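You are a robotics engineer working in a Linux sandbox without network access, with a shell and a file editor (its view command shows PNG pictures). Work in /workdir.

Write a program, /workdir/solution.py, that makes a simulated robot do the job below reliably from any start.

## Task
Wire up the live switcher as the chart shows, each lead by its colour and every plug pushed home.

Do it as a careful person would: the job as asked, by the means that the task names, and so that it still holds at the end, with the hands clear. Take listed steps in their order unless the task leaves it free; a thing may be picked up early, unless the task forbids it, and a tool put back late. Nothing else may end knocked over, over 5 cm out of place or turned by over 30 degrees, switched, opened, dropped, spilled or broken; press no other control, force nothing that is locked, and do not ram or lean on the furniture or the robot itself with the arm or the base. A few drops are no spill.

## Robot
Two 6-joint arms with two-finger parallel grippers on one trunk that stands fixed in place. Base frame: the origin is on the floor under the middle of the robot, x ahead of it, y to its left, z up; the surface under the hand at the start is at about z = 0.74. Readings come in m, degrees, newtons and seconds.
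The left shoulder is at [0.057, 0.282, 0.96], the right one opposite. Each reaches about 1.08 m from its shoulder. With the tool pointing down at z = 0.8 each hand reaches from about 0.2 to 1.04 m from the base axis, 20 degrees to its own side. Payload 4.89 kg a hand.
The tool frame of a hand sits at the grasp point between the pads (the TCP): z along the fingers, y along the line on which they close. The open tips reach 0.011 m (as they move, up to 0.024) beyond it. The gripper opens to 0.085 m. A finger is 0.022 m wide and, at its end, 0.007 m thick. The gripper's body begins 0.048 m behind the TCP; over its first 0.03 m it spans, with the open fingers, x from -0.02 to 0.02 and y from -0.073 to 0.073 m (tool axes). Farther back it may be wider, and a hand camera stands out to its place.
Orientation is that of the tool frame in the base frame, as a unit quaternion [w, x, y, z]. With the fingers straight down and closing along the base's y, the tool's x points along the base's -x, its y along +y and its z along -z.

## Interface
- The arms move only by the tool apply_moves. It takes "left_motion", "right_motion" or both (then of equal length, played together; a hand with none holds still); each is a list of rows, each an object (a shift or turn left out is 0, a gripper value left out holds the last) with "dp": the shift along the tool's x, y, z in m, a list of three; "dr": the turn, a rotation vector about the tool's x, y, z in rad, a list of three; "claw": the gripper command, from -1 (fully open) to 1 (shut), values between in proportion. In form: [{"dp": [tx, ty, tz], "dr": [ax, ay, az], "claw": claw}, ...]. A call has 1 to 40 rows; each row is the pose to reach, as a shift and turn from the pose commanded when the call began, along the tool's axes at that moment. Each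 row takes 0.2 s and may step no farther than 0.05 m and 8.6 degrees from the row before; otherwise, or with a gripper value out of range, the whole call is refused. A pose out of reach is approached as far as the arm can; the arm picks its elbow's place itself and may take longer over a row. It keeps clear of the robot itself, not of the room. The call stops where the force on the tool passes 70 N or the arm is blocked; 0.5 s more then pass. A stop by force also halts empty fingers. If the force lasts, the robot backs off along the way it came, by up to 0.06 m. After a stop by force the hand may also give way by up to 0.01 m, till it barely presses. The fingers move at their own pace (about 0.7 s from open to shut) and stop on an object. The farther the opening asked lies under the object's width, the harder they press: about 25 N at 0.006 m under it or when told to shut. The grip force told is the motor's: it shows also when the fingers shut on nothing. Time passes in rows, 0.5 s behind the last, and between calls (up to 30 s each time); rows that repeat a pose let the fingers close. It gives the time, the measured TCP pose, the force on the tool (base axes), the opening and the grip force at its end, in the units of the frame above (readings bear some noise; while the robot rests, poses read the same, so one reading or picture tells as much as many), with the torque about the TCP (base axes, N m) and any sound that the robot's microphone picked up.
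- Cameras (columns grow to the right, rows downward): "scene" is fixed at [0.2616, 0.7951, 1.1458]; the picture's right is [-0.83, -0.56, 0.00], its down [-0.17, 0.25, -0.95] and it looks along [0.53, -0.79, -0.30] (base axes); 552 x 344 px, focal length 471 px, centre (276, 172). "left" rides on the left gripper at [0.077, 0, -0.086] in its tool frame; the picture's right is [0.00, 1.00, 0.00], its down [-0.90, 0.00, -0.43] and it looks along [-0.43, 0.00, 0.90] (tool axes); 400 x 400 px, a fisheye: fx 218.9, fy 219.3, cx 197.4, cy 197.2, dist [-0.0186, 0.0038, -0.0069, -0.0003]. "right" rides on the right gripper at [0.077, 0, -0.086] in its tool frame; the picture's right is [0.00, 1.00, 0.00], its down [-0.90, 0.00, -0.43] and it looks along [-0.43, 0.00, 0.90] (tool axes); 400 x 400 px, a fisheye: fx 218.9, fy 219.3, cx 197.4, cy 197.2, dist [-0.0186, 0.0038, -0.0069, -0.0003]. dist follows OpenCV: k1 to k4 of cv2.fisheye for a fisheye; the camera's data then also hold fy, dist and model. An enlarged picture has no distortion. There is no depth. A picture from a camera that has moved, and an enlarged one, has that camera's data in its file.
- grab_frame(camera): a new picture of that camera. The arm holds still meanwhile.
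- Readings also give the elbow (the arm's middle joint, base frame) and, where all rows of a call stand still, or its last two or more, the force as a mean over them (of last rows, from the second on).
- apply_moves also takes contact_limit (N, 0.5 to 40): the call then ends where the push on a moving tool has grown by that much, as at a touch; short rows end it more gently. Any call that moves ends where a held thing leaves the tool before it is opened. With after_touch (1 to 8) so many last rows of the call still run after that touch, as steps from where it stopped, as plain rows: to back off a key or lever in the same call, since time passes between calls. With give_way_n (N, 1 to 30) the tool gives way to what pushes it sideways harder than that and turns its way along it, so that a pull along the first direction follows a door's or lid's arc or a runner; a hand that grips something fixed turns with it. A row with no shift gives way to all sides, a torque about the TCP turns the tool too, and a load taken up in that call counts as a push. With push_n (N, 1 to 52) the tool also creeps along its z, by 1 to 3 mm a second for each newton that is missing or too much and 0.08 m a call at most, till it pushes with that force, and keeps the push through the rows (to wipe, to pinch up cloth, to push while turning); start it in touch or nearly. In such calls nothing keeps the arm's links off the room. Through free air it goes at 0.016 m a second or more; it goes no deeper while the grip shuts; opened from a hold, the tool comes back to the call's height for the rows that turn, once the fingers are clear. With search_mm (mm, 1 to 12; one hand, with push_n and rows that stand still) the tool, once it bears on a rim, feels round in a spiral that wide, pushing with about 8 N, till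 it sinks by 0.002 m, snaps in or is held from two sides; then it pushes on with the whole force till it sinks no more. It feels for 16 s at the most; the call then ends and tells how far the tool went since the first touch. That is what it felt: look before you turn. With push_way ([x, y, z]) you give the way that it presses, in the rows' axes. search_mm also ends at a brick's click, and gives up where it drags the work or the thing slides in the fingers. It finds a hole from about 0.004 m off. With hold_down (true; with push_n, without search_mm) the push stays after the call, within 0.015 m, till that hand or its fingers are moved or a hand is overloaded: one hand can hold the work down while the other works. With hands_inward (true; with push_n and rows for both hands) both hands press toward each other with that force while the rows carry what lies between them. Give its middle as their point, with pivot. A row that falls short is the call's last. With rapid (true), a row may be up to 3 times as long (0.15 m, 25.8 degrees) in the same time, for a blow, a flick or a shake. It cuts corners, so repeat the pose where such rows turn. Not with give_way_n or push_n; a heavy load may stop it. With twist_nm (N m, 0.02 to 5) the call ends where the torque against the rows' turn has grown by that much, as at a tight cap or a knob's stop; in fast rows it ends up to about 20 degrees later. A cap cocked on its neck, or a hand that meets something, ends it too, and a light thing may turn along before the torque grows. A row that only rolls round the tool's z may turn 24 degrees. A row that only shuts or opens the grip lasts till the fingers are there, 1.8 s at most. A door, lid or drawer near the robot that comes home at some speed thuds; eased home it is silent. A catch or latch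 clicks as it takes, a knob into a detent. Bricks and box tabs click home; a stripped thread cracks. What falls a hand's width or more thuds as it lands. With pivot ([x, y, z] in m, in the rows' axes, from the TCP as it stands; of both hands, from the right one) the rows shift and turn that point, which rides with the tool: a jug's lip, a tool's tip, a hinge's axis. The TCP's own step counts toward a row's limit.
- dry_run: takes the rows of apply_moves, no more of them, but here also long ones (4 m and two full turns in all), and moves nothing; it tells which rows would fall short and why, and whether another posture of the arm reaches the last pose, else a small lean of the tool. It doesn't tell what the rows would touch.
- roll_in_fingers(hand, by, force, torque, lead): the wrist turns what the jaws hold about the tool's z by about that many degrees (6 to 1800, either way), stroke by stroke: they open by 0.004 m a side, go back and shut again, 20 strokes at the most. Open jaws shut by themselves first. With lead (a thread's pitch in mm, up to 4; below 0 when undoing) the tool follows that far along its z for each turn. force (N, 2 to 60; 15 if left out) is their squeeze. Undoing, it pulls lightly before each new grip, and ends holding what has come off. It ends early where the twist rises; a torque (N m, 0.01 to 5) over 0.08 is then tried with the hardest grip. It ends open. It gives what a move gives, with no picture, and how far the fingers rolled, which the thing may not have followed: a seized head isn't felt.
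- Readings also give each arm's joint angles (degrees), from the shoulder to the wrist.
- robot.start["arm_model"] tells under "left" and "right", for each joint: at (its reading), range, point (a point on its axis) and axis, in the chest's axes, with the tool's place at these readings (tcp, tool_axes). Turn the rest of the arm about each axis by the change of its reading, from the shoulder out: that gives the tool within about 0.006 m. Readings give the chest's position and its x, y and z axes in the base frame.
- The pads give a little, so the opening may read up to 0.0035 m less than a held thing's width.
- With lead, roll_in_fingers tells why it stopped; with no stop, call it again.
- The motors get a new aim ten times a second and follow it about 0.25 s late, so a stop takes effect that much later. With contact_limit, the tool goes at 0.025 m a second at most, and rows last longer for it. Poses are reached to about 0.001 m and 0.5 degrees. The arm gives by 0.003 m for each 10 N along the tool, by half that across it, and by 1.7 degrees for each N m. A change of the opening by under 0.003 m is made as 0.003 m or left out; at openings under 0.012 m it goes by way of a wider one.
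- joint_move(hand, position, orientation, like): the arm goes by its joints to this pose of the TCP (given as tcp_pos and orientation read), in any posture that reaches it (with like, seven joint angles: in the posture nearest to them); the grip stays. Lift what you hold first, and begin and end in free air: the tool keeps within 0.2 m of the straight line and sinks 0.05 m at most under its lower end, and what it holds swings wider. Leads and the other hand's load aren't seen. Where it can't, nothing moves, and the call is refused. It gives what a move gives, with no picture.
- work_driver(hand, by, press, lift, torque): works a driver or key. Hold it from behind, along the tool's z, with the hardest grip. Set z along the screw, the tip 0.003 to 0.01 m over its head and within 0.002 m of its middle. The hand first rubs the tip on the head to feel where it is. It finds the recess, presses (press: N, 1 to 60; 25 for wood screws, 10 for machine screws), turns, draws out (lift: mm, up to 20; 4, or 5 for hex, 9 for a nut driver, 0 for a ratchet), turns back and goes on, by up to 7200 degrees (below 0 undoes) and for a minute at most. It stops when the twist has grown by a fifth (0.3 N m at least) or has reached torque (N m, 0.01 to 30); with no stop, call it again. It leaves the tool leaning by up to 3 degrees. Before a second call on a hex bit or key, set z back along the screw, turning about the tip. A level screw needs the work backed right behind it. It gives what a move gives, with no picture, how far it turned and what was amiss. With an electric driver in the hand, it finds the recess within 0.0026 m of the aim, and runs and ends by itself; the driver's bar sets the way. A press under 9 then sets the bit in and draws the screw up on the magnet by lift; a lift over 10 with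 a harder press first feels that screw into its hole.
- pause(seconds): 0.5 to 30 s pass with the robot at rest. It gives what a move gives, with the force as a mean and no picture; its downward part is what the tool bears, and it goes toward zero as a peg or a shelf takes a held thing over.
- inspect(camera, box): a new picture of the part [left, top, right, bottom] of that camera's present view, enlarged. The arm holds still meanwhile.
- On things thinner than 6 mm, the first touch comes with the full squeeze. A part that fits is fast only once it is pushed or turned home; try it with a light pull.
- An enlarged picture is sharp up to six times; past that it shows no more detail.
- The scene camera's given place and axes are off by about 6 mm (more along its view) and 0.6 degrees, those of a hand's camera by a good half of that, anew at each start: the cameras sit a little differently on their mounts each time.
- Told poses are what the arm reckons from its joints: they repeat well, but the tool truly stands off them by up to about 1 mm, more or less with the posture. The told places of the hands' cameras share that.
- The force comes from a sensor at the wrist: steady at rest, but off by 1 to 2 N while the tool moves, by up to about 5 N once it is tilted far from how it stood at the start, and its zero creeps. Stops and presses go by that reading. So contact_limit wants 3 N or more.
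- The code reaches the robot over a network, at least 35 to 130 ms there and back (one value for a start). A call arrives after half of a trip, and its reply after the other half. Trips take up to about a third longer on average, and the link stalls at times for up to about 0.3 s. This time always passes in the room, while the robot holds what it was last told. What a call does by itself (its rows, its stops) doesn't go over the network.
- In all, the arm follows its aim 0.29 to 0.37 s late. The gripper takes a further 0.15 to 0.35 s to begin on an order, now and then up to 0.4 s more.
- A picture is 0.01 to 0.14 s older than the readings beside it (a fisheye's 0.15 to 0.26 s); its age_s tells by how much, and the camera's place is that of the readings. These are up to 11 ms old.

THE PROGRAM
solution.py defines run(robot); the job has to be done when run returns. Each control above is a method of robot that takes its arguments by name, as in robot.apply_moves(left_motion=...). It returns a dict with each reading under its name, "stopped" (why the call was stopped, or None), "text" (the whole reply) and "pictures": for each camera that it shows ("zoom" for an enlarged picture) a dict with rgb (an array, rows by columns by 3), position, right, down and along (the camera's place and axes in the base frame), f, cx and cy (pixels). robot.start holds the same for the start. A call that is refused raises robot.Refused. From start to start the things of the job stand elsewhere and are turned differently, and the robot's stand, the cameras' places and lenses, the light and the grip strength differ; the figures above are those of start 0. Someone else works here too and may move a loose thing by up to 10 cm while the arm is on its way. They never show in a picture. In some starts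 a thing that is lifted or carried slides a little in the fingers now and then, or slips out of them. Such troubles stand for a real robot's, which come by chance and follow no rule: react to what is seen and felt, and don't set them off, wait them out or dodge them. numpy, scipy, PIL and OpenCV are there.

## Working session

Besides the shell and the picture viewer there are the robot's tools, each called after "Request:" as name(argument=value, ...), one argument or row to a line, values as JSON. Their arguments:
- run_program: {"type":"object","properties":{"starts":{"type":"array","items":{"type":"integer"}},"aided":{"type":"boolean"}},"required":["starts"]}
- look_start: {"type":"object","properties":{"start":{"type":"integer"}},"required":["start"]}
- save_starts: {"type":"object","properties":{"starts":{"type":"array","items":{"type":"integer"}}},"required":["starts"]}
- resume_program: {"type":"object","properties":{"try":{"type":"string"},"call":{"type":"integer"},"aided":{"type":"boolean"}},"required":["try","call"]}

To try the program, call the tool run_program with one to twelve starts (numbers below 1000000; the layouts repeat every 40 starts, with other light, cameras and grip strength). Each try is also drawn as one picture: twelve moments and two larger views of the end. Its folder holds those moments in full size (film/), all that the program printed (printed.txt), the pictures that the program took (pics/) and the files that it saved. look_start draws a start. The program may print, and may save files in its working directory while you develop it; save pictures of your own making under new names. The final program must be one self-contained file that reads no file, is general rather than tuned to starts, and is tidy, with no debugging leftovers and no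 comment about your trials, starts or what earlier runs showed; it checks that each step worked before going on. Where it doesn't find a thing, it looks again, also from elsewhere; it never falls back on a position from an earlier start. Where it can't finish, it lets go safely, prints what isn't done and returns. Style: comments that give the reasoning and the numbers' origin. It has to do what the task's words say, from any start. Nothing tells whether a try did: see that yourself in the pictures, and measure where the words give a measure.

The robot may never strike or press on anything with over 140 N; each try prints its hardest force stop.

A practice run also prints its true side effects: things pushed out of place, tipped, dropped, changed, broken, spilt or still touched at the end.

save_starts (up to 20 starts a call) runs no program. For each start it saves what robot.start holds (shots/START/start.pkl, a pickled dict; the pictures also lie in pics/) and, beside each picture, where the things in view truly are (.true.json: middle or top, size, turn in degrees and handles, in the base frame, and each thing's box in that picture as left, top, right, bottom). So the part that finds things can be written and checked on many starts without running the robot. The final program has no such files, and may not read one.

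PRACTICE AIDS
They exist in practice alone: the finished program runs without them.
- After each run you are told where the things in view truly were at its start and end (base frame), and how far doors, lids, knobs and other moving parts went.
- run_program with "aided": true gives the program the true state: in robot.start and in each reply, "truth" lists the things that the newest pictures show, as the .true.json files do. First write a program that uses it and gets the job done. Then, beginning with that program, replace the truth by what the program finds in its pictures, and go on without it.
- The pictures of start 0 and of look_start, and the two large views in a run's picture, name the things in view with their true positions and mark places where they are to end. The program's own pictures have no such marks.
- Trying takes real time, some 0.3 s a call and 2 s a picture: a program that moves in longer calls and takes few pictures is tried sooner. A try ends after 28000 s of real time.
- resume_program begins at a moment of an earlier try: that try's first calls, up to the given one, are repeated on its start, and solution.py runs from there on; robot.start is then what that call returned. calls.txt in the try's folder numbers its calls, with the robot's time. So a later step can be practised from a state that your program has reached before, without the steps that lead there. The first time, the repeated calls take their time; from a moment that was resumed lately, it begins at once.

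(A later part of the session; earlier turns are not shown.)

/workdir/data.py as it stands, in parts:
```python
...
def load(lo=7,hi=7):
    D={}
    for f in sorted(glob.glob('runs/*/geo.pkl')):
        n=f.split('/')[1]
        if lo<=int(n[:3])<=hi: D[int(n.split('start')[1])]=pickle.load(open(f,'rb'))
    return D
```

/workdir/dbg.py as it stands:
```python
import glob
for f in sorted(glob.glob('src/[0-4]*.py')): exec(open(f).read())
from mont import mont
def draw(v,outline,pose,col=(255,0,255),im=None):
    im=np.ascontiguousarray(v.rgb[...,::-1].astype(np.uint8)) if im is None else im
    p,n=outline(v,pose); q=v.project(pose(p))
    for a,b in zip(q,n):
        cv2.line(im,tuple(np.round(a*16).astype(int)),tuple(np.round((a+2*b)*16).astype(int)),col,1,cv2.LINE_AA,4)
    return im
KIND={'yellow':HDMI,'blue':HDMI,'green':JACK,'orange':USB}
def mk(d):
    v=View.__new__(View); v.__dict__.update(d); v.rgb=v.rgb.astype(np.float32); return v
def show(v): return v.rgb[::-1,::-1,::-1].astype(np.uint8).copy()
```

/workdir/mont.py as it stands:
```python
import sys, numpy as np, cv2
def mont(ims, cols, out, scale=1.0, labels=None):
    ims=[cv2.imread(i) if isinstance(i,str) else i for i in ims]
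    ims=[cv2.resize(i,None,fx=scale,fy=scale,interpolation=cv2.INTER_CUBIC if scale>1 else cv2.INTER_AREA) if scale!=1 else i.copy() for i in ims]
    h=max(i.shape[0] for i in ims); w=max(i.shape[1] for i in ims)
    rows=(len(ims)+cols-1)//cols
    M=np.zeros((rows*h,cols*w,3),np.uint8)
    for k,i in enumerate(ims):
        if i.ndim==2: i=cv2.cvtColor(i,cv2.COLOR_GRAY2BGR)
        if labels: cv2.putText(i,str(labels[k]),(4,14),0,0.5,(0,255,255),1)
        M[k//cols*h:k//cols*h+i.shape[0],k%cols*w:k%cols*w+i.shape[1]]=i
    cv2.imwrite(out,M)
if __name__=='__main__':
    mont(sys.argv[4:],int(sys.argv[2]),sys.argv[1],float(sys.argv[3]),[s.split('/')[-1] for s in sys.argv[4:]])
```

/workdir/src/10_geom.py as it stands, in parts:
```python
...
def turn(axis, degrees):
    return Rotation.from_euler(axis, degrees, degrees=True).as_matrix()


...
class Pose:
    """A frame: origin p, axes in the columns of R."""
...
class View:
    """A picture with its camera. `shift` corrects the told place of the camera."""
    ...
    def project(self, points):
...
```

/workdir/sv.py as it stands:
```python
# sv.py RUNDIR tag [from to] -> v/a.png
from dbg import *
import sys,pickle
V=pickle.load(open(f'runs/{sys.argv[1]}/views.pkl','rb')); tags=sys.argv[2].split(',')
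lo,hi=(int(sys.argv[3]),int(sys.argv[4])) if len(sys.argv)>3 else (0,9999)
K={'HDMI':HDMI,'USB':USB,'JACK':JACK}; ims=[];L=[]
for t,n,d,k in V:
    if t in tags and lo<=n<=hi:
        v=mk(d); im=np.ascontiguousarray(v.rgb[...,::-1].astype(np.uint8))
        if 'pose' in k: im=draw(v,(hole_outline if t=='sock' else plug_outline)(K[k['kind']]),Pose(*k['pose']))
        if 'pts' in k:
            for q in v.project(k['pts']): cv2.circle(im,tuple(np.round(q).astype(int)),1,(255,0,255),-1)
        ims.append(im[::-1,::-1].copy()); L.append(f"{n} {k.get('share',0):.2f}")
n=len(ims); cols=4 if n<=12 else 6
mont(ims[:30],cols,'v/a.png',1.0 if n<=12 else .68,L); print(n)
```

```bash
cd /workdir; cut -c1-200 runs/015_start19/log.txt | head -130
```

```text
[2 t=3] calib left [-4.9  2.3  1.8] [130. 160. 188.]
[5 t=6] calib right [ 2.3 -1.3  0.7] [103. 124. 145.]
[25 t=25] sockets MICROPHONE OUT 0.816 0.126 6; sw MIC 0.849 0.036 0; CAMERA OUT 0.850 0.266 -0; sw PHONES 0.849 -0.006 -0; sw CAM 1 0.848 -0.047 -0; sw OUT 0.848 -0.135 0; sw CAM 2 0.848 -0.093 -0; R
[51 t=41] survey y 0.687 0.328 3, 0.685 -0.060 -4; o 0.743 -0.205 -1, 0.772 -0.405 6; g 0.787 0.041 3, 0.779 0.251 2; b 0.783 -0.153 -1, 0.784 -0.546 -0
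[51 t=41] CHOOSE green SWITCHER MIC (0.7870 0.0412 0.7459) y2.7 p-0.5 r0.0
[58 t=60]   pinched left 1.6 above, gap 0.0141 (0.7809 0.0405 0.7669) y-177.4 p14.9 r-179.9
[60 t=68]   held 0.93 mid (0.7819 0.0362 0.7813) y-0.0 p-0.9 r-0.1 chg [-0.8  0.1  0.8] 1deg TRUE [0.781, 0.036, 0.781] y0 tilt90
[60 t=68]   socket 0.97 (0.8502 0.0348 0.7800) y0.0 chg [ 1.4 -1.3 -0. ]
[60 t=68] TROUBLE the green plug has slid so that the hand would meet the device
[78 t=84] survey y 0.687 0.328 3, 0.685 -0.060 -4; o 0.743 -0.205 1, 0.772 -0.405 6; g 0.712 0.032 -6, 0.769 0.231 -8; b 0.782 -0.153 -1, 0.784 -0.547 -0
[78 t=84] CHOOSE orange SWITCHER USB (0.7433 -0.2052 0.7441) y0.9 p3.9 r0.0
[84 t=103]   pinched right 0.8 above, gap 0.0173 (0.7362 -0.2051 0.7661) y-179.2 p14.9 r179.9
[86 t=111]   held 0.87 mid (0.7927 -0.1775 0.7808) y-0.0 p1.9 r0.2 chg [0.3 0.2 0.5] 2deg TRUE [0.792, -0.177, 0.783] y0 tilt88
[86 t=111]   socket 0.70 (0.8472 -0.1761 0.7800) y0.0 chg [-1.1  1.5 -0. ]
[88 t=113]   held 0.90 mid (0.8000 -0.1762 0.7796) y-0.1 p0.0 r-0.2 chg [0.6 0.2 0.3] 2deg TRUE [0.798, -0.176, 0.781] y0 tilt90
[88 t=113]   socket 0.93 (0.8481 -0.1762 0.7800) y-0.0 chg [ 0.9 -0.1 -0. ]
[88 t=113] TROUBLE the orange plug has slid so that the hand would meet the device
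[107 t=130] survey y 0.687 0.328 3, 0.685 -0.060 -4; o 0.733 -0.176 -3, 0.760 -0.382 -1; g 0.712 0.032 -6, 0.769 0.231 -8; b 0.784 -0.151 -6, 0.785 -0.546 -3
[107 t=130] CHOOSE green MICROPHONE OUT (0.7686 0.2311 0.7465) y-7.9 p-0.9 r0.1
[113 t=149]   pinched left 1.6 above, gap 0.0141 (0.7627 0.2312 0.7669) y172.4 p14.9 r-179.8
[116 t=159]   held 0.86 mid (0.7495 0.1190 0.7813) y6.3 p-0.9 r0.0 chg [-0.8  0.1  1.1] 1deg TRUE [0.749, 0.119, 0.781] y6 tilt89
[116 t=159]   socket 0.91 (0.8163 0.1252 0.7800) y6.0 chg [ 0.1 -0.6 -0. ]
[118 t=162]   held 0.86 mid (0.7588 0.1189 0.7799) y6.2 p0.1 r0.2 chg [-0.7  0.1  1. ] 1deg TRUE [0.758, 0.119, 0.78] y6 tilt88
[118 t=162]   socket 0.97 (0.8163 0.1251 0.7800) y6.0 chg [-0.  -0.2 -0. ]
[123 t=173]   touch [ 2.7  0.4 -0. ] [ 1.3 -0.2 -1.4]
[124 t=176]   call {'push_n': 20} [0.7859, 0.1218, 0.7999] [-13.9, -0.1, 5.5] None []
[125 t=179]   call {'push_n': 26} [0.8038, 0.1232, 0.7992] [-11.1, 0.1, 4.3] None ['heard: snap']
[125 t=179]   PLUGGED MICROPHONE OUT (0.8260 0.1256 0.7800) [38.9 -0.5 -1.1] 0.7deg
[139 t=189] survey y 0.687 0.328 3, 0.684 -0.063 -5; o 0.733 -0.177 -2, 0.760 -0.382 -1; g 0.732 -0.040 15; b 0.784 -0.151 -6, 0.785 -0.547 -3
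[139 t=189] CHOOSE orange RECORDER USB (0.7603 -0.3819 0.7437) y-1.4 p1.7 r-2.6
[146 t=208]   pinched right 0.8 above, gap 0.0167 (0.7523 -0.3813 0.7661) y179.5 p14.8 r179.9
[148 t=219]   held 0.90 mid (0.7806 -0.2677 0.7803) y-1.3 p-0.2 r-0.1 chg [-0.1  0.2  0.7] 0deg TRUE [0.78, -0.267, 0.781] y-1 tilt91
[148 t=219]   socket 0.93 (0.8351 -0.2677 0.7800) y-1.0 chg [-0.1  1.  -0. ]
[151 t=221]   held 0.92 mid (0.7871 -0.2667 0.7794) y-1.3 p-0.2 r-0.1 chg [-0.2  0.2  0.8] 0deg TRUE [0.787, -0.267, 0.78] y-1 tilt91
[151 t=221]   socket 0.56 (0.8344 -0.2674 0.7800) y-1.0 chg [-0.8  0.3 -0. ]
[156 t=231]   touch [ 4.2 -0.1 -0.5] [ 3.3  0.3 -2.5]
[157 t=234]   call {'push_n': 20} [0.8137, -0.267, 0.8005] [-16.3, 1.1, 6.1] None ['heard: snap']
[157 t=234]   PLUGGED RECORDER USB (0.8373 -0.2671 0.7800) [12.1  0.2 -0.9] 0.6deg
[169 t=245] survey y 0.687 0.328 3, 0.684 -0.063 -4; o 0.733 -0.108 -10; g 0.732 -0.040 16; b 0.790 -0.119 -26, 0.760 -0.494 -19
[169 t=245] CHOOSE blue SWITCHER OUT (0.7900 -0.1190 0.7453) y-26.3 p-0.0 r5.7
[177 t=267]   pinched right 0.5 above, gap 0.0199 (0.7849 -0.1191 0.7658) y152.9 p15.1 r179.7
[180 t=275]   held 0.99 mid (0.7928 -0.1342 0.7725) y-0.0 p-0.6 r-0.1 chg [-0.2  0.  -7.3] 1deg TRUE [0.793, -0.134, 0.773] y0 tilt93
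[180 t=275]   socket 0.50 (0.8476 -0.1341 0.7800) y0.0 chg [-0.7  0.6 -0. ]
[183 t=278]   held 0.94 mid (0.7999 -0.1340 0.7795) y0.0 p-0.3 r0.2 chg [ 0.1  0.  -7.6] 1deg TRUE [0.8, -0.134, 0.781] y0 tilt92
[183 t=278]   socket 0.88 (0.8474 -0.1342 0.7800) y0.0 chg [-0.1 -0.1 -0. ]
[186 t=286]   touch [ 3.9  0.3 -0.2] free
[187 t=289]   call {'push_n': 20} [0.8278, -0.1336, 0.8084] [-15.9, 0.6, 1.5] None ['heard: snap']
[187 t=289]   PLUGGED SWITCHER OUT (0.8503 -0.1337 0.7800) [12.2  0.7  0.1] 0.7deg
[212 t=321] survey y 0.687 0.328 3, 0.684 -0.062 -4; o ; g 0.732 -0.039 16; b 0.761 -0.497 -5
[212 t=321] CHOOSE blue MONITOR IN (0.7608 -0.4972 0.7444) y-5.2 p0.5 r0.6
[219 t=337]   pinched right 0.4 above, gap 0.0199 (0.7532 -0.4948 0.7657) y175.6 p15.0 r-179.9
[222 t=347]   held 0.93 mid (0.7929 -0.4216 0.7797) y-0.1 p-0.4 r0.1 chg [-0.2  0.  -0.3] 0deg TRUE [0.793, -0.421, 0.78] y0 tilt92
[222 t=347]   socket 0.53 (0.8473 -0.4206 0.7800) y0.0 chg [-1.1  0.7 -0. ]
[224 t=349]   held 0.88 mid (0.7997 -0.4208 0.7800) y-0.0 p0.0 r-0.2 chg [-0.4 -0.  -0.1] 0deg TRUE [0.8, -0.421, 0.78] y0 tilt92
[224 t=349]   socket 0.57 (0.8477 -0.4205 0.7800) y0.0 chg [ 0.4  0.1 -0. ]
[229 t=360]   touch [ 3.2  0.4 -0.9] [ 1.3 -0.1 -1.1]
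[230 t=362]   call {'push_n': 20} [0.8259, -0.4207, 0.799] [-16.5, 1.4, 3.7] None ['heard: snap']
[230 t=362]   PLUGGED MONITOR IN (0.8491 -0.4207 0.7800) [10.6 -0.2 -0.6] 0.6deg
[253 t=394] survey y 0.687 0.328 3, 0.684 -0.063 -5; o ; g 0.732 -0.040 16
[253 t=394] CHOOSE yellow SWITCHER CAM 2 (0.6838 -0.0628 0.7459) y-4.9 p-0.9 r-2.5
[261 t=412]   pinched right 0.8 above, gap 0.0199 (0.6769 -0.0621 0.7661) y174.7 p15.1 r179.7
[264 t=422]   held 0.87 mid (0.7932 -0.0934 0.7845) y-0.1 p-0.7 r-0.3 chg [-0.1  0.1  4.9] 1deg TRUE [0.792, -0.093, 0.786] y0 tilt91
[264 t=422]   socket 0.62 (0.8479 -0.0922 0.7800) y-0.0 chg [-0.4  0.7 -0. ]
[266 t=424]   held 0.87 mid (0.7993 -0.0920 0.7812) y0.3 p0.5 r0.1 chg [-1.2  0.1  5.7] 0deg TRUE [0.799, -0.092, 0.782] y1 tilt91
[266 t=424]   socket 0.48 (0.8478 -0.0921 0.7800) y-0.0 chg [-0.1  0.1 -0. ]
[266 t=424] TROUBLE the socket SWITCHER CAM 2 isn't where it was
[288 t=456] sockets MICROPHONE OUT 0.826 0.126 0; sw MIC 0.849 0.036 -0; CAMERA OUT 0.850 0.266 -0; sw PHONES 0.849 -0.006 -0; sw CAM 1 0.849 -0.047 -0; sw OUT 0.850 -0.134 0; sw CAM 2 0.848 -0.093 -0
[313 t=485] survey y 0.677 0.319 18, 0.751 -0.080 12; o 0.767 -0.134 -44; g 0.738 -0.102 -22
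[313 t=485] CHOOSE orange SWITCHER USB (0.7671 -0.1336 0.7454) y-44.2 p0.7 r1.5
[317 t=493] TROUBLE the orange plug isn't where it was
[338 t=520] survey y 0.677 0.320 18, 0.751 -0.080 12; o ; g 0.738 -0.102 -22
[338 t=520] CHOOSE yellow CAMERA OUT (0.6772 0.3196 0.7454) y18.3 p0.8 r-0.0
[345 t=535]   pinched left 1.3 above, gap 0.0199 (0.6700 0.3160 0.7666) y-162.0 p14.9 r-180.0
[347 t=545]   held 0.90 mid (0.7953 0.2662 0.7807) y-0.2 p-0.0 r0.2 chg [0.6 0.1 0.6] 0deg TRUE [0.794, 0.266, 0.781] y0 tilt91
[347 t=545]   socket 1.00 (0.8500 0.2647 0.7800) y-0.0 chg [ 0.1 -1.3 -0. ]
[349 t=547]   held 0.96 mid (0.8027 0.2646 0.7797) y-0.3 p-0.2 r0.2 chg [0.8 0.1 0.4] 0deg TRUE [0.801, 0.264, 0.78] y0 tilt91
[349 t=547]   socket 1.00 (0.8503 0.2649 0.7800) y-0.0 chg [ 0.4  0.2 -0. ]
[354 t=557]   touch [ 2.4 -0.1 -0.7] [ 2.5 -0.3 -1.1]
[355 t=560]   call {'push_n': 20} [0.8282, 0.2645, 0.8006] [-19.7, 0.3, 6.2] None ['heard: snap']
[355 t=560]   PLUGGED CAMERA OUT (0.8523 0.2646 0.7800) [11.3 -0.3 -0.3] 0.7deg
[379 t=592] survey y 0.750 -0.080 9; o ; g 0.738 -0.103 -22
[379 t=592] CHOOSE green SWITCHER MIC (0.7380 -0.1026 0.7470) y-21.8 p0.3 r0.0
[385 t=606] TROUBLE the fingers met something 0.012 m above the desk
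[408 t=637] survey y 0.751 -0.080 9; o ; g 0.738 -0.102 -21
[408 t=637] CHOOSE yellow SWITCHER CAM 2 (0.7511 -0.0797 0.7455) y8.8 p3.7 r1.9
[414 t=652] TROUBLE the fingers met something 0.012 m above the desk
[438 t=686] survey y 0.751 -0.080 9; o ; g 0.738 -0.103 -22
[438 t=686] CHOOSE green SWITCHER MIC (0.7378 -0.1028 0.7466) y-21.6 p0.9 r0.0
[438 t=686] PULL CLEAR
[449 t=711]   pinched right 1.1 above, gap 0.004 (0.6796 -0.0643 0.7664) y109.9 p14.8 r-180.0
[477 t=758] survey y 0.741 0.033 58; o ; g 0.750 0.014 37
[477 t=758] CHOOSE green SWITCHER MIC (0.7505 0.0141 0.7466) y37.4 p-0.1 r-0.0
[482 t=772] TROUBLE the fingers met something 0.012 m above the desk
[505 t=800] survey y 0.744 0.029 54; o ; g 0.752 0.010 36
[505 t=800] CHOOSE yellow SWITCHER CAM 2 (0.7441 0.0285 0.7449) y53.5 p4.0 r0.6
[505 t=800] PULL CLEAR
[515 t=824]   pinched right 1.3 above, gap 0.0044 (0.7060 -0.0215 0.7666) y-140.1 p14.9 r179.9
[542 t=870] survey y 0.760 -0.082 5; o 0.769 -0.132 -41; g 0.751 -0.101 -17
[542 t=870] CHOOSE orange SWITCHER USB (0.7692 -0.1320 0.7453) y-41.0 p1.3 r1.5
[542 t=870] PULL CLEAR
[553 t=893]   pinched right 1.3 above, gap 0.0036 (0.6961 -0.1194 0.7666) y-130.0 p15.2 r-179.9
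[567 t=913] survey y 0.761 -0.083 7; o 0.742 -0.142 -33; g 0.751 -0.101 -17
[567 t=913] CHOOSE orange SWITCHER USB (0.7420 -0.1424 0.7454) y-32.7 p-0.2 r2.6
[569 t=920] TROUBLE the orange plug isn't where it was
[592 t=945] survey y 0.761 -0.083 7; o 0.743 -0.144 153; g 0.751 -0.102 -17
[592 t=945] CHOOSE yellow SWITCHER CAM 2 (0.7608 -0.0827 0.7457) y6.9 p2.2 r2.0
[598 t=959] TROUBLE the fingers met something 0.013 m above the desk
[623 t=992] survey y 0.761 -0.083 5; o 0.742 -0.144 -29; g 0.751 -0.101 -16
[623 t=992] CHOOSE orange SWITCHER USB (0.7417 -0.1438 0.7447) y-28.7 p0.5 r-0.3
[626 t=1000] TROUBLE the orange plug isn't where it was
[635 t=1007] survey y 0.761 -0.083 7; o 0.742 -0.142 -34; g 0.751 -0.101 -17
[635 t=1007] CHOOSE green SWITCHER MIC (0.7508 -0.1013 0.7467) y-16.6 p0.0 r-0.0
[640 t=1024] TROUBLE the fingers met something 0.012 m above the desk
[665 t=1056] survey y 0.761 -0.083 7; o 0.741 -0.139 -29; g 0.751 -0.102 -17
[665 t=1056] CHOOSE orange SWITCHER USB (0.7406 -0.1390 0.7452) y-29.4 p-0.3 r1.6
[665 t=1056] PULL CLEAR
[672 t=1067] TROUBLE the orange cord can't be taken either
[693 t=1093] survey y 0.761 -0.083 7; o 0.740 -0.139 -29; g 0.751 -0.102 -17
[693 t=1093] CHOOSE yellow SWITCHER CAM 2 (0.7608 -0.0829 0.7455) y7.4 p2.1 r2.0
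[699 t=1107] TROUBLE the fingers met something 0.013 m above the desk
[723 t=1140] survey y 0.761 -0.082 7; o 0.741 -0.139 -28; g 0.751 -0.101 -17
[723 t=1140] CHOOSE green SWITCHER MIC (0.7509 -0.1012 0.7465) y-16.7 p0.2 r-0.0
[723 t=1140] PULL CLEAR
[735 t=1164]   pinched right 1.3 above, gap 0.004 (0.6904 -0.0676 0.7666) y100.0 p15.0 r179.9
[762 t=1209] survey y 0.737 0.024 58; o 0.741 -0.139 -29; g 0.747 0.006 40
[762 t=1209] CHOOSE green SWITCHER MIC (0.7469 0.0058 0.7468) y40.2 p-0.3 r-0.0
[768 t=1223] TROUBLE the fingers met something 0.012 m above the desk
[793 t=1251] survey y 0.738 0.021 56; o 0.740 -0.139 -29; g 0.747 0.003 39
[793 t=1251] CHOOSE orange SWITCHER USB (0.7402 -0.1391 0.7450) y-29.3 p-0.6 r1.7
[796 t=1259] TROUBLE the orange plug isn't where it was
```

View /workdir/runs/015_start19/film.png

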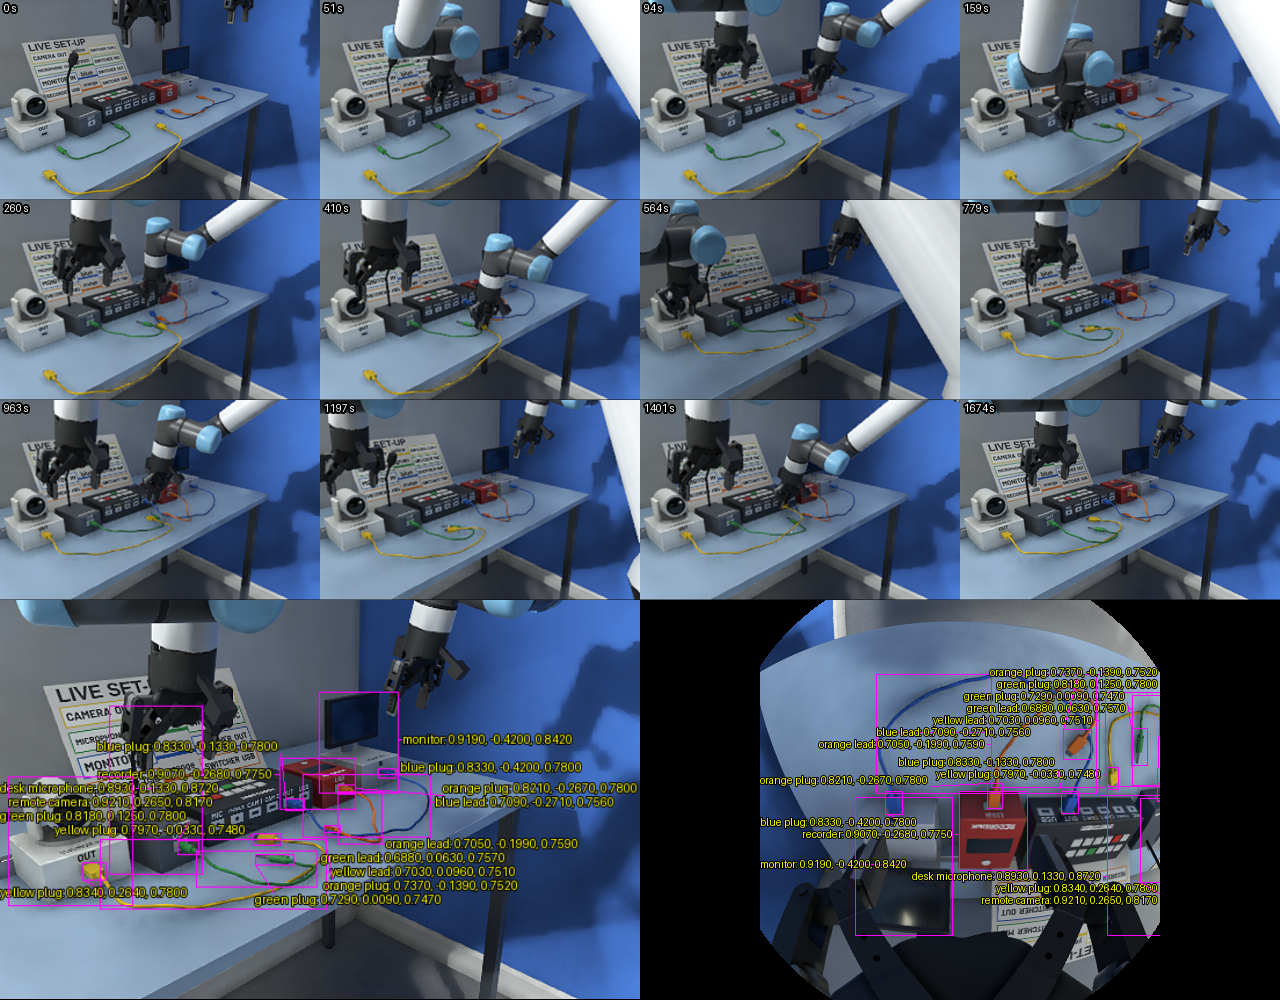

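```bash
cd /workdir && python3 sv.py 015_start19 sock 80 270 && cp v/a.png v/b.png && python3 sv.py 015_start19 lying,cord 314 560; python3 - <<'E'
import json,glob,numpy as np
for s in range(30):
    T={}
    for f in glob.glob(f'shots/{s}/pics/*.true.json'):
        j=json.load(open(f)); j=j if isinstance(j,list) else j.get('things',j)
        for t in j:
            T[(t['name'],tuple(t['centre']))]=t
    if s==0: print([(t['name'],t['size']) for t in T.values() if 'plug' not in t['name'] and 'lead' not in t['name']])
    P=[(k[0],np.array(k[1])) for k in T if 'plug' in k[0]]
    d=min((np.linalg.norm(a[1]-b[1]),a[0][0]+b[0][0],(a[1]-b[1])[:2].round(3)) for a in P for b in P if a[0]<b[0])
    print(s,len(P),f'{d[0]:.3f}',d[1],d[2],end=' | ')
E
```

```text
12
49
[('desk microphone', [0.085, 0.139, 0.265]), ('remote camera', [0.13, 0.139, 0.154]), ('recorder', [0.1, 0.139, 0.071]), ('monitor', [0.176, 0.139, 0.205])]
0 8 0.103 gy [-0.069  0.076] | 1 8 0.073 bo [0.018 0.071] | 2 8 0.074 gy [ 0.031 -0.067] | 3 8 0.070 gy [0.03  0.063] | 4 8 0.062 gy [-0.009  0.061] | 5 8 0.051 gy [-0.01 -0.05] | 6 8 0.043 oy [ 0.01  -0.042] | 7 8 0.081 bo [-0.013 -0.08 ] | 8 8 0.082 gy [-0.071  0.042] | 9 8 0.046 by [ 0.017 -0.043] | 10 8 0.057 bo [-0.033 -0.047] | 11 8 0.051 gy [ 0.011 -0.05 ] | 12 8 0.062 gy [0.028 0.055] | 13 8 0.065 by [-0.014 -0.063] | 14 8 0.052 by [-0.001 -0.052] | 15 8 0.081 bo [0.018 0.079] | 16 8 0.062 by [-0.003 -0.062] | 17 8 0.080 by [ 0.042 -0.068] | 18 8 0.074 bo [0.01  0.073] | 19 8 0.064 bo [0.041 0.049] | 20 8 0.046 by [-0.013 -0.044] | 21 8 0.068 by [ 0.067 -0.009] | 22 8 0.067 oy [ 0.032 -0.059] | 23 8 0.071 gy [-0.049  0.051] | 24 8 0.064 bo [0.017 0.062] | 25 8 0.041 gy [-0.002  0.041] | 26 8 0.081 bo [-0.044  0.068] | 27 8 0.057 by [ 0.037 -0.043]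 | 28 8 0.053 by [ 0.007 -0.053] | 29 8 0.048 gy [0.031 0.037] | 
```

View /workdir/v/b.png

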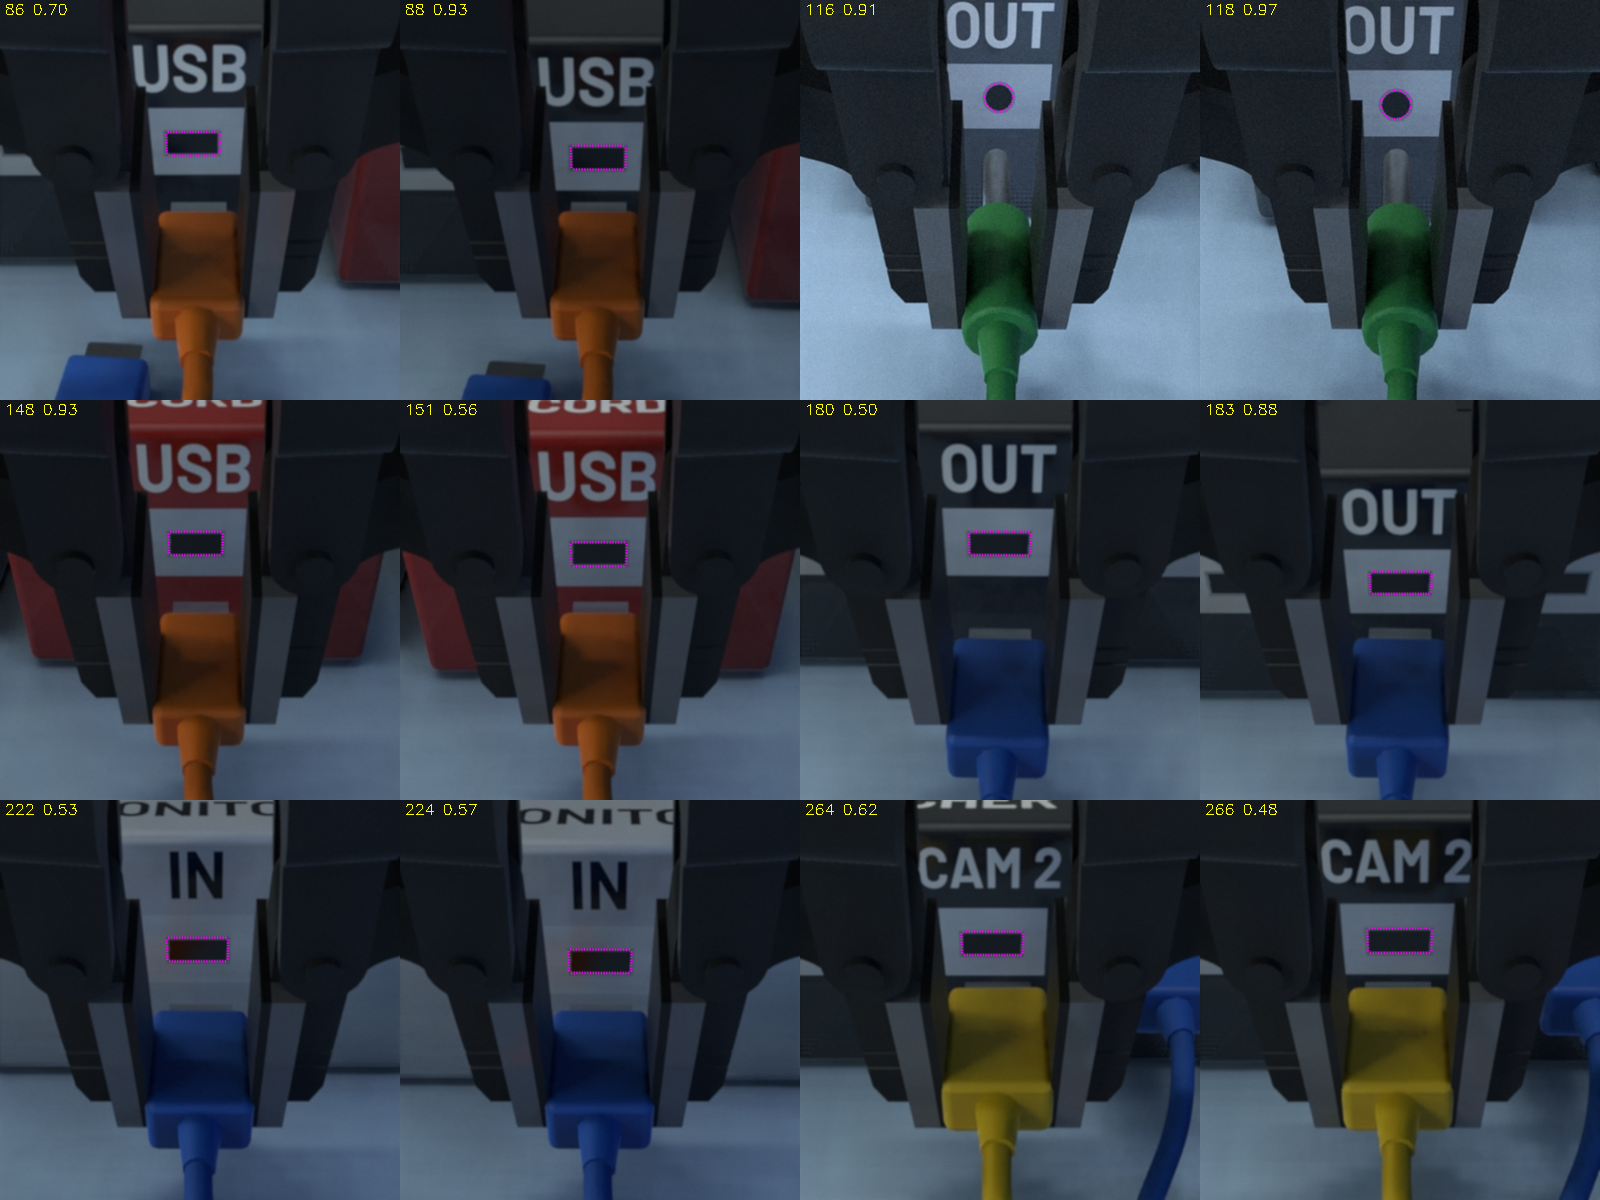

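View /workdir/v/a.png

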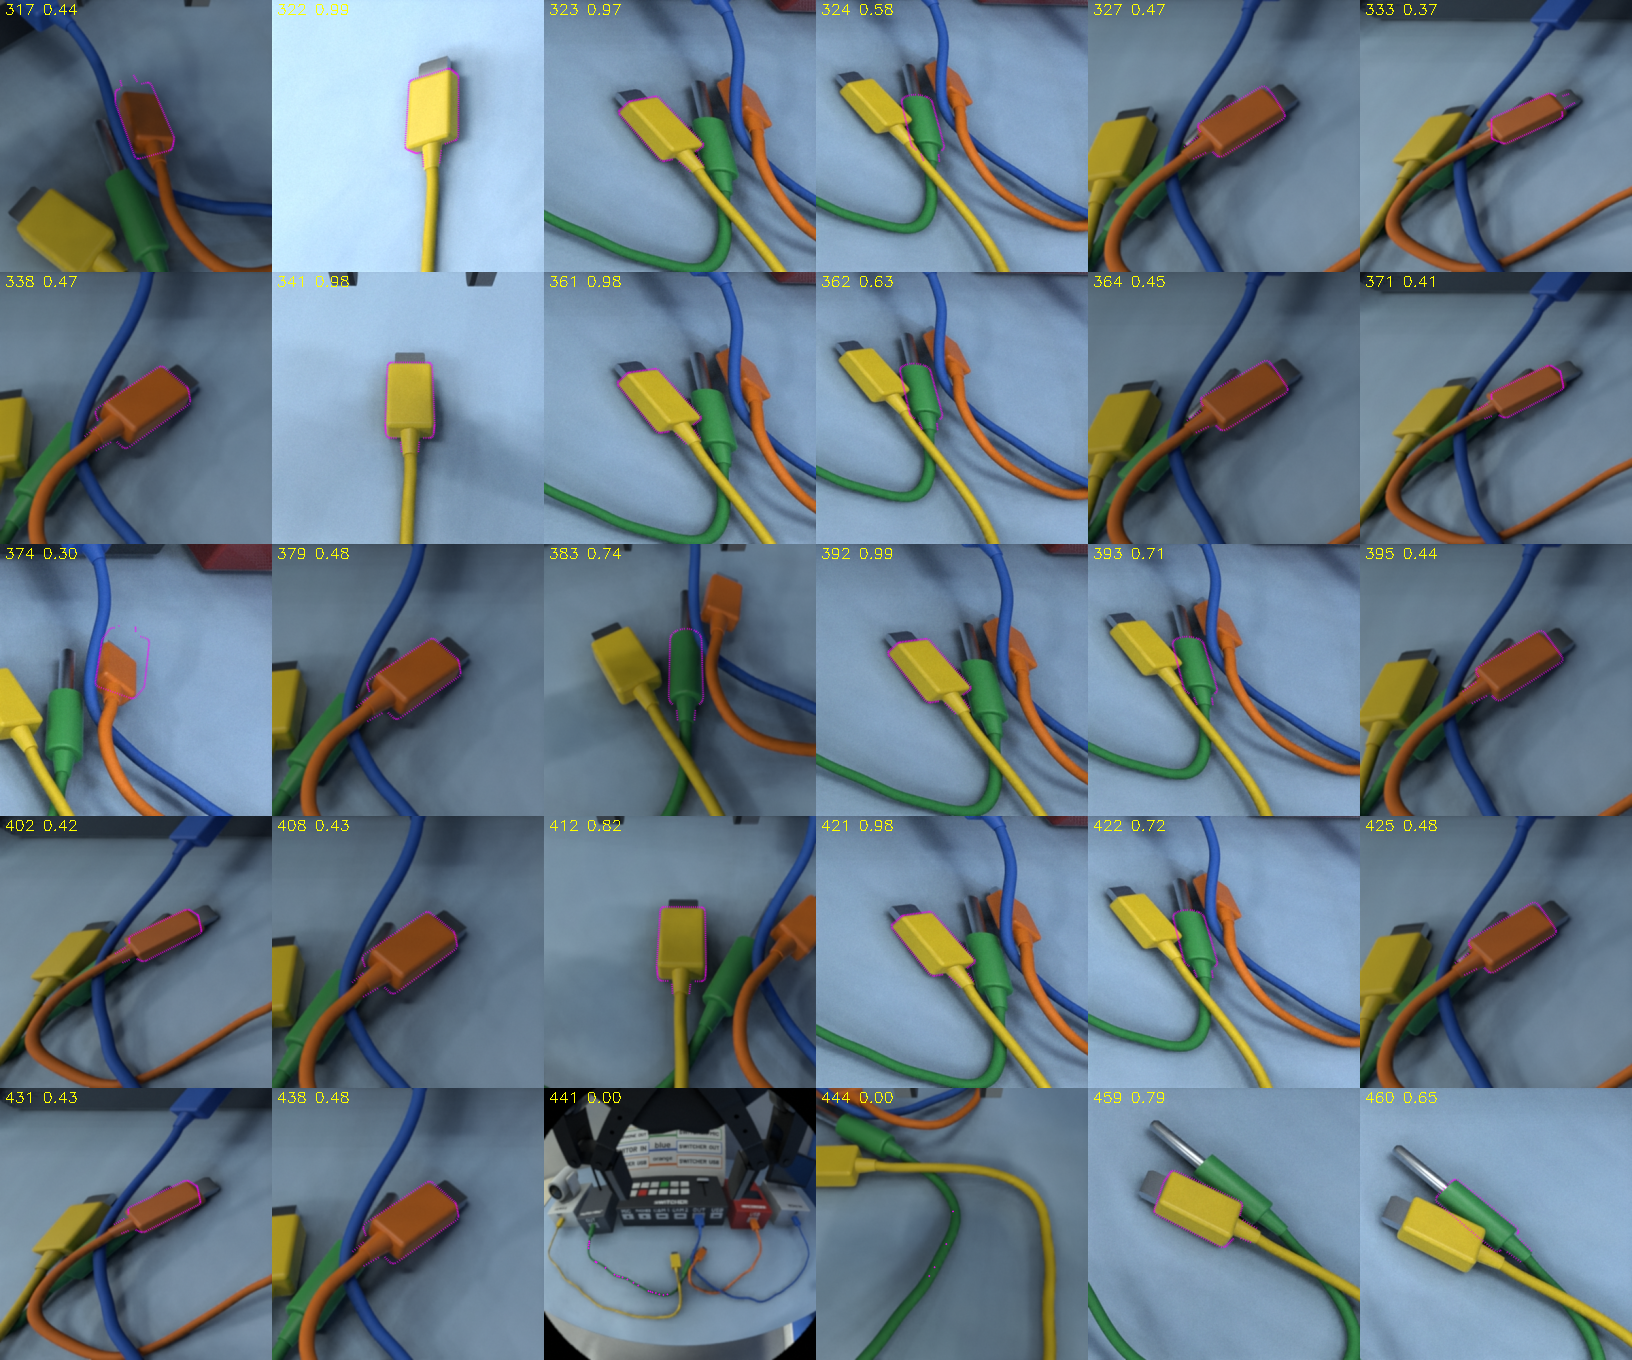

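```bash
cd /workdir && cat > t15.py <<'E'
from dbg import *
import pickle,itertools,json
S=pickle.load(open('shots/0/start.pkl','rb'))
T={}
for f in glob.glob('shots/0/pics/*.true.json'):
    j=json.load(open(f))
    for t in (j if isinstance(j,list) else j['things']): T[t['name']]=t
print([(n,t['centre'],t['size']) for n,t in T.items() if n in('switcher','chart')], list(T))
ims=[]
for cam,crop in (('scene',(40,70,380,290)),('left',(60,150,400,370)),('right',(0,150,340,370))):
    v=View(S['pictures'][cam]); k=3; im=cv2.resize(v.rgb[...,::-1].astype(np.uint8),None,fx=k,fy=k,interpolation=cv2.INTER_CUBIC)
    for n,boxes in {'desk microphone':[(0,.139,.0425,0,.071),(0,.139,.014,.071,.265)],'remote camera':[(0,.139,.065,0,.071),(.02,.139,.045,.071,.154)],'monitor':[(0,.139,.065,0,.071),(.05,.139,.088,.071,.205)]}.items():
        t=T[n]; P=Pose([*t['centre'][:2],.74],turn('z',t['yaw']+90))*Pose([-.0695,0,0])
        for x0,x1,h,z0,z1 in boxes:
            C=np.array(list(itertools.product((x0,x1),(-h,h),(z0,z1))))
            for a,b in itertools.combinations(range(8),2):
                if (C[a]!=C[b]).sum()==1:
                    q=(v.project(P(np.linspace(C[a],C[b],8)))+.5)*k-.5
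                    cv2.polylines(im,[np.int32(q*8)],False,(255,0,255),1,cv2.LINE_AA,3)
    ims.append(im[crop[1]*k:crop[3]*k,crop[0]*k:crop[2]*k])
mont(ims[:1],1,'v/a.png')
E
python3 t15.py
```

```text
[] ['yellow lead', 'yellow plug', 'green lead', 'green plug', 'blue lead', 'blue plug', 'orange lead', 'orange plug', 'desk microphone', 'remote camera', 'recorder', 'monitor']
```

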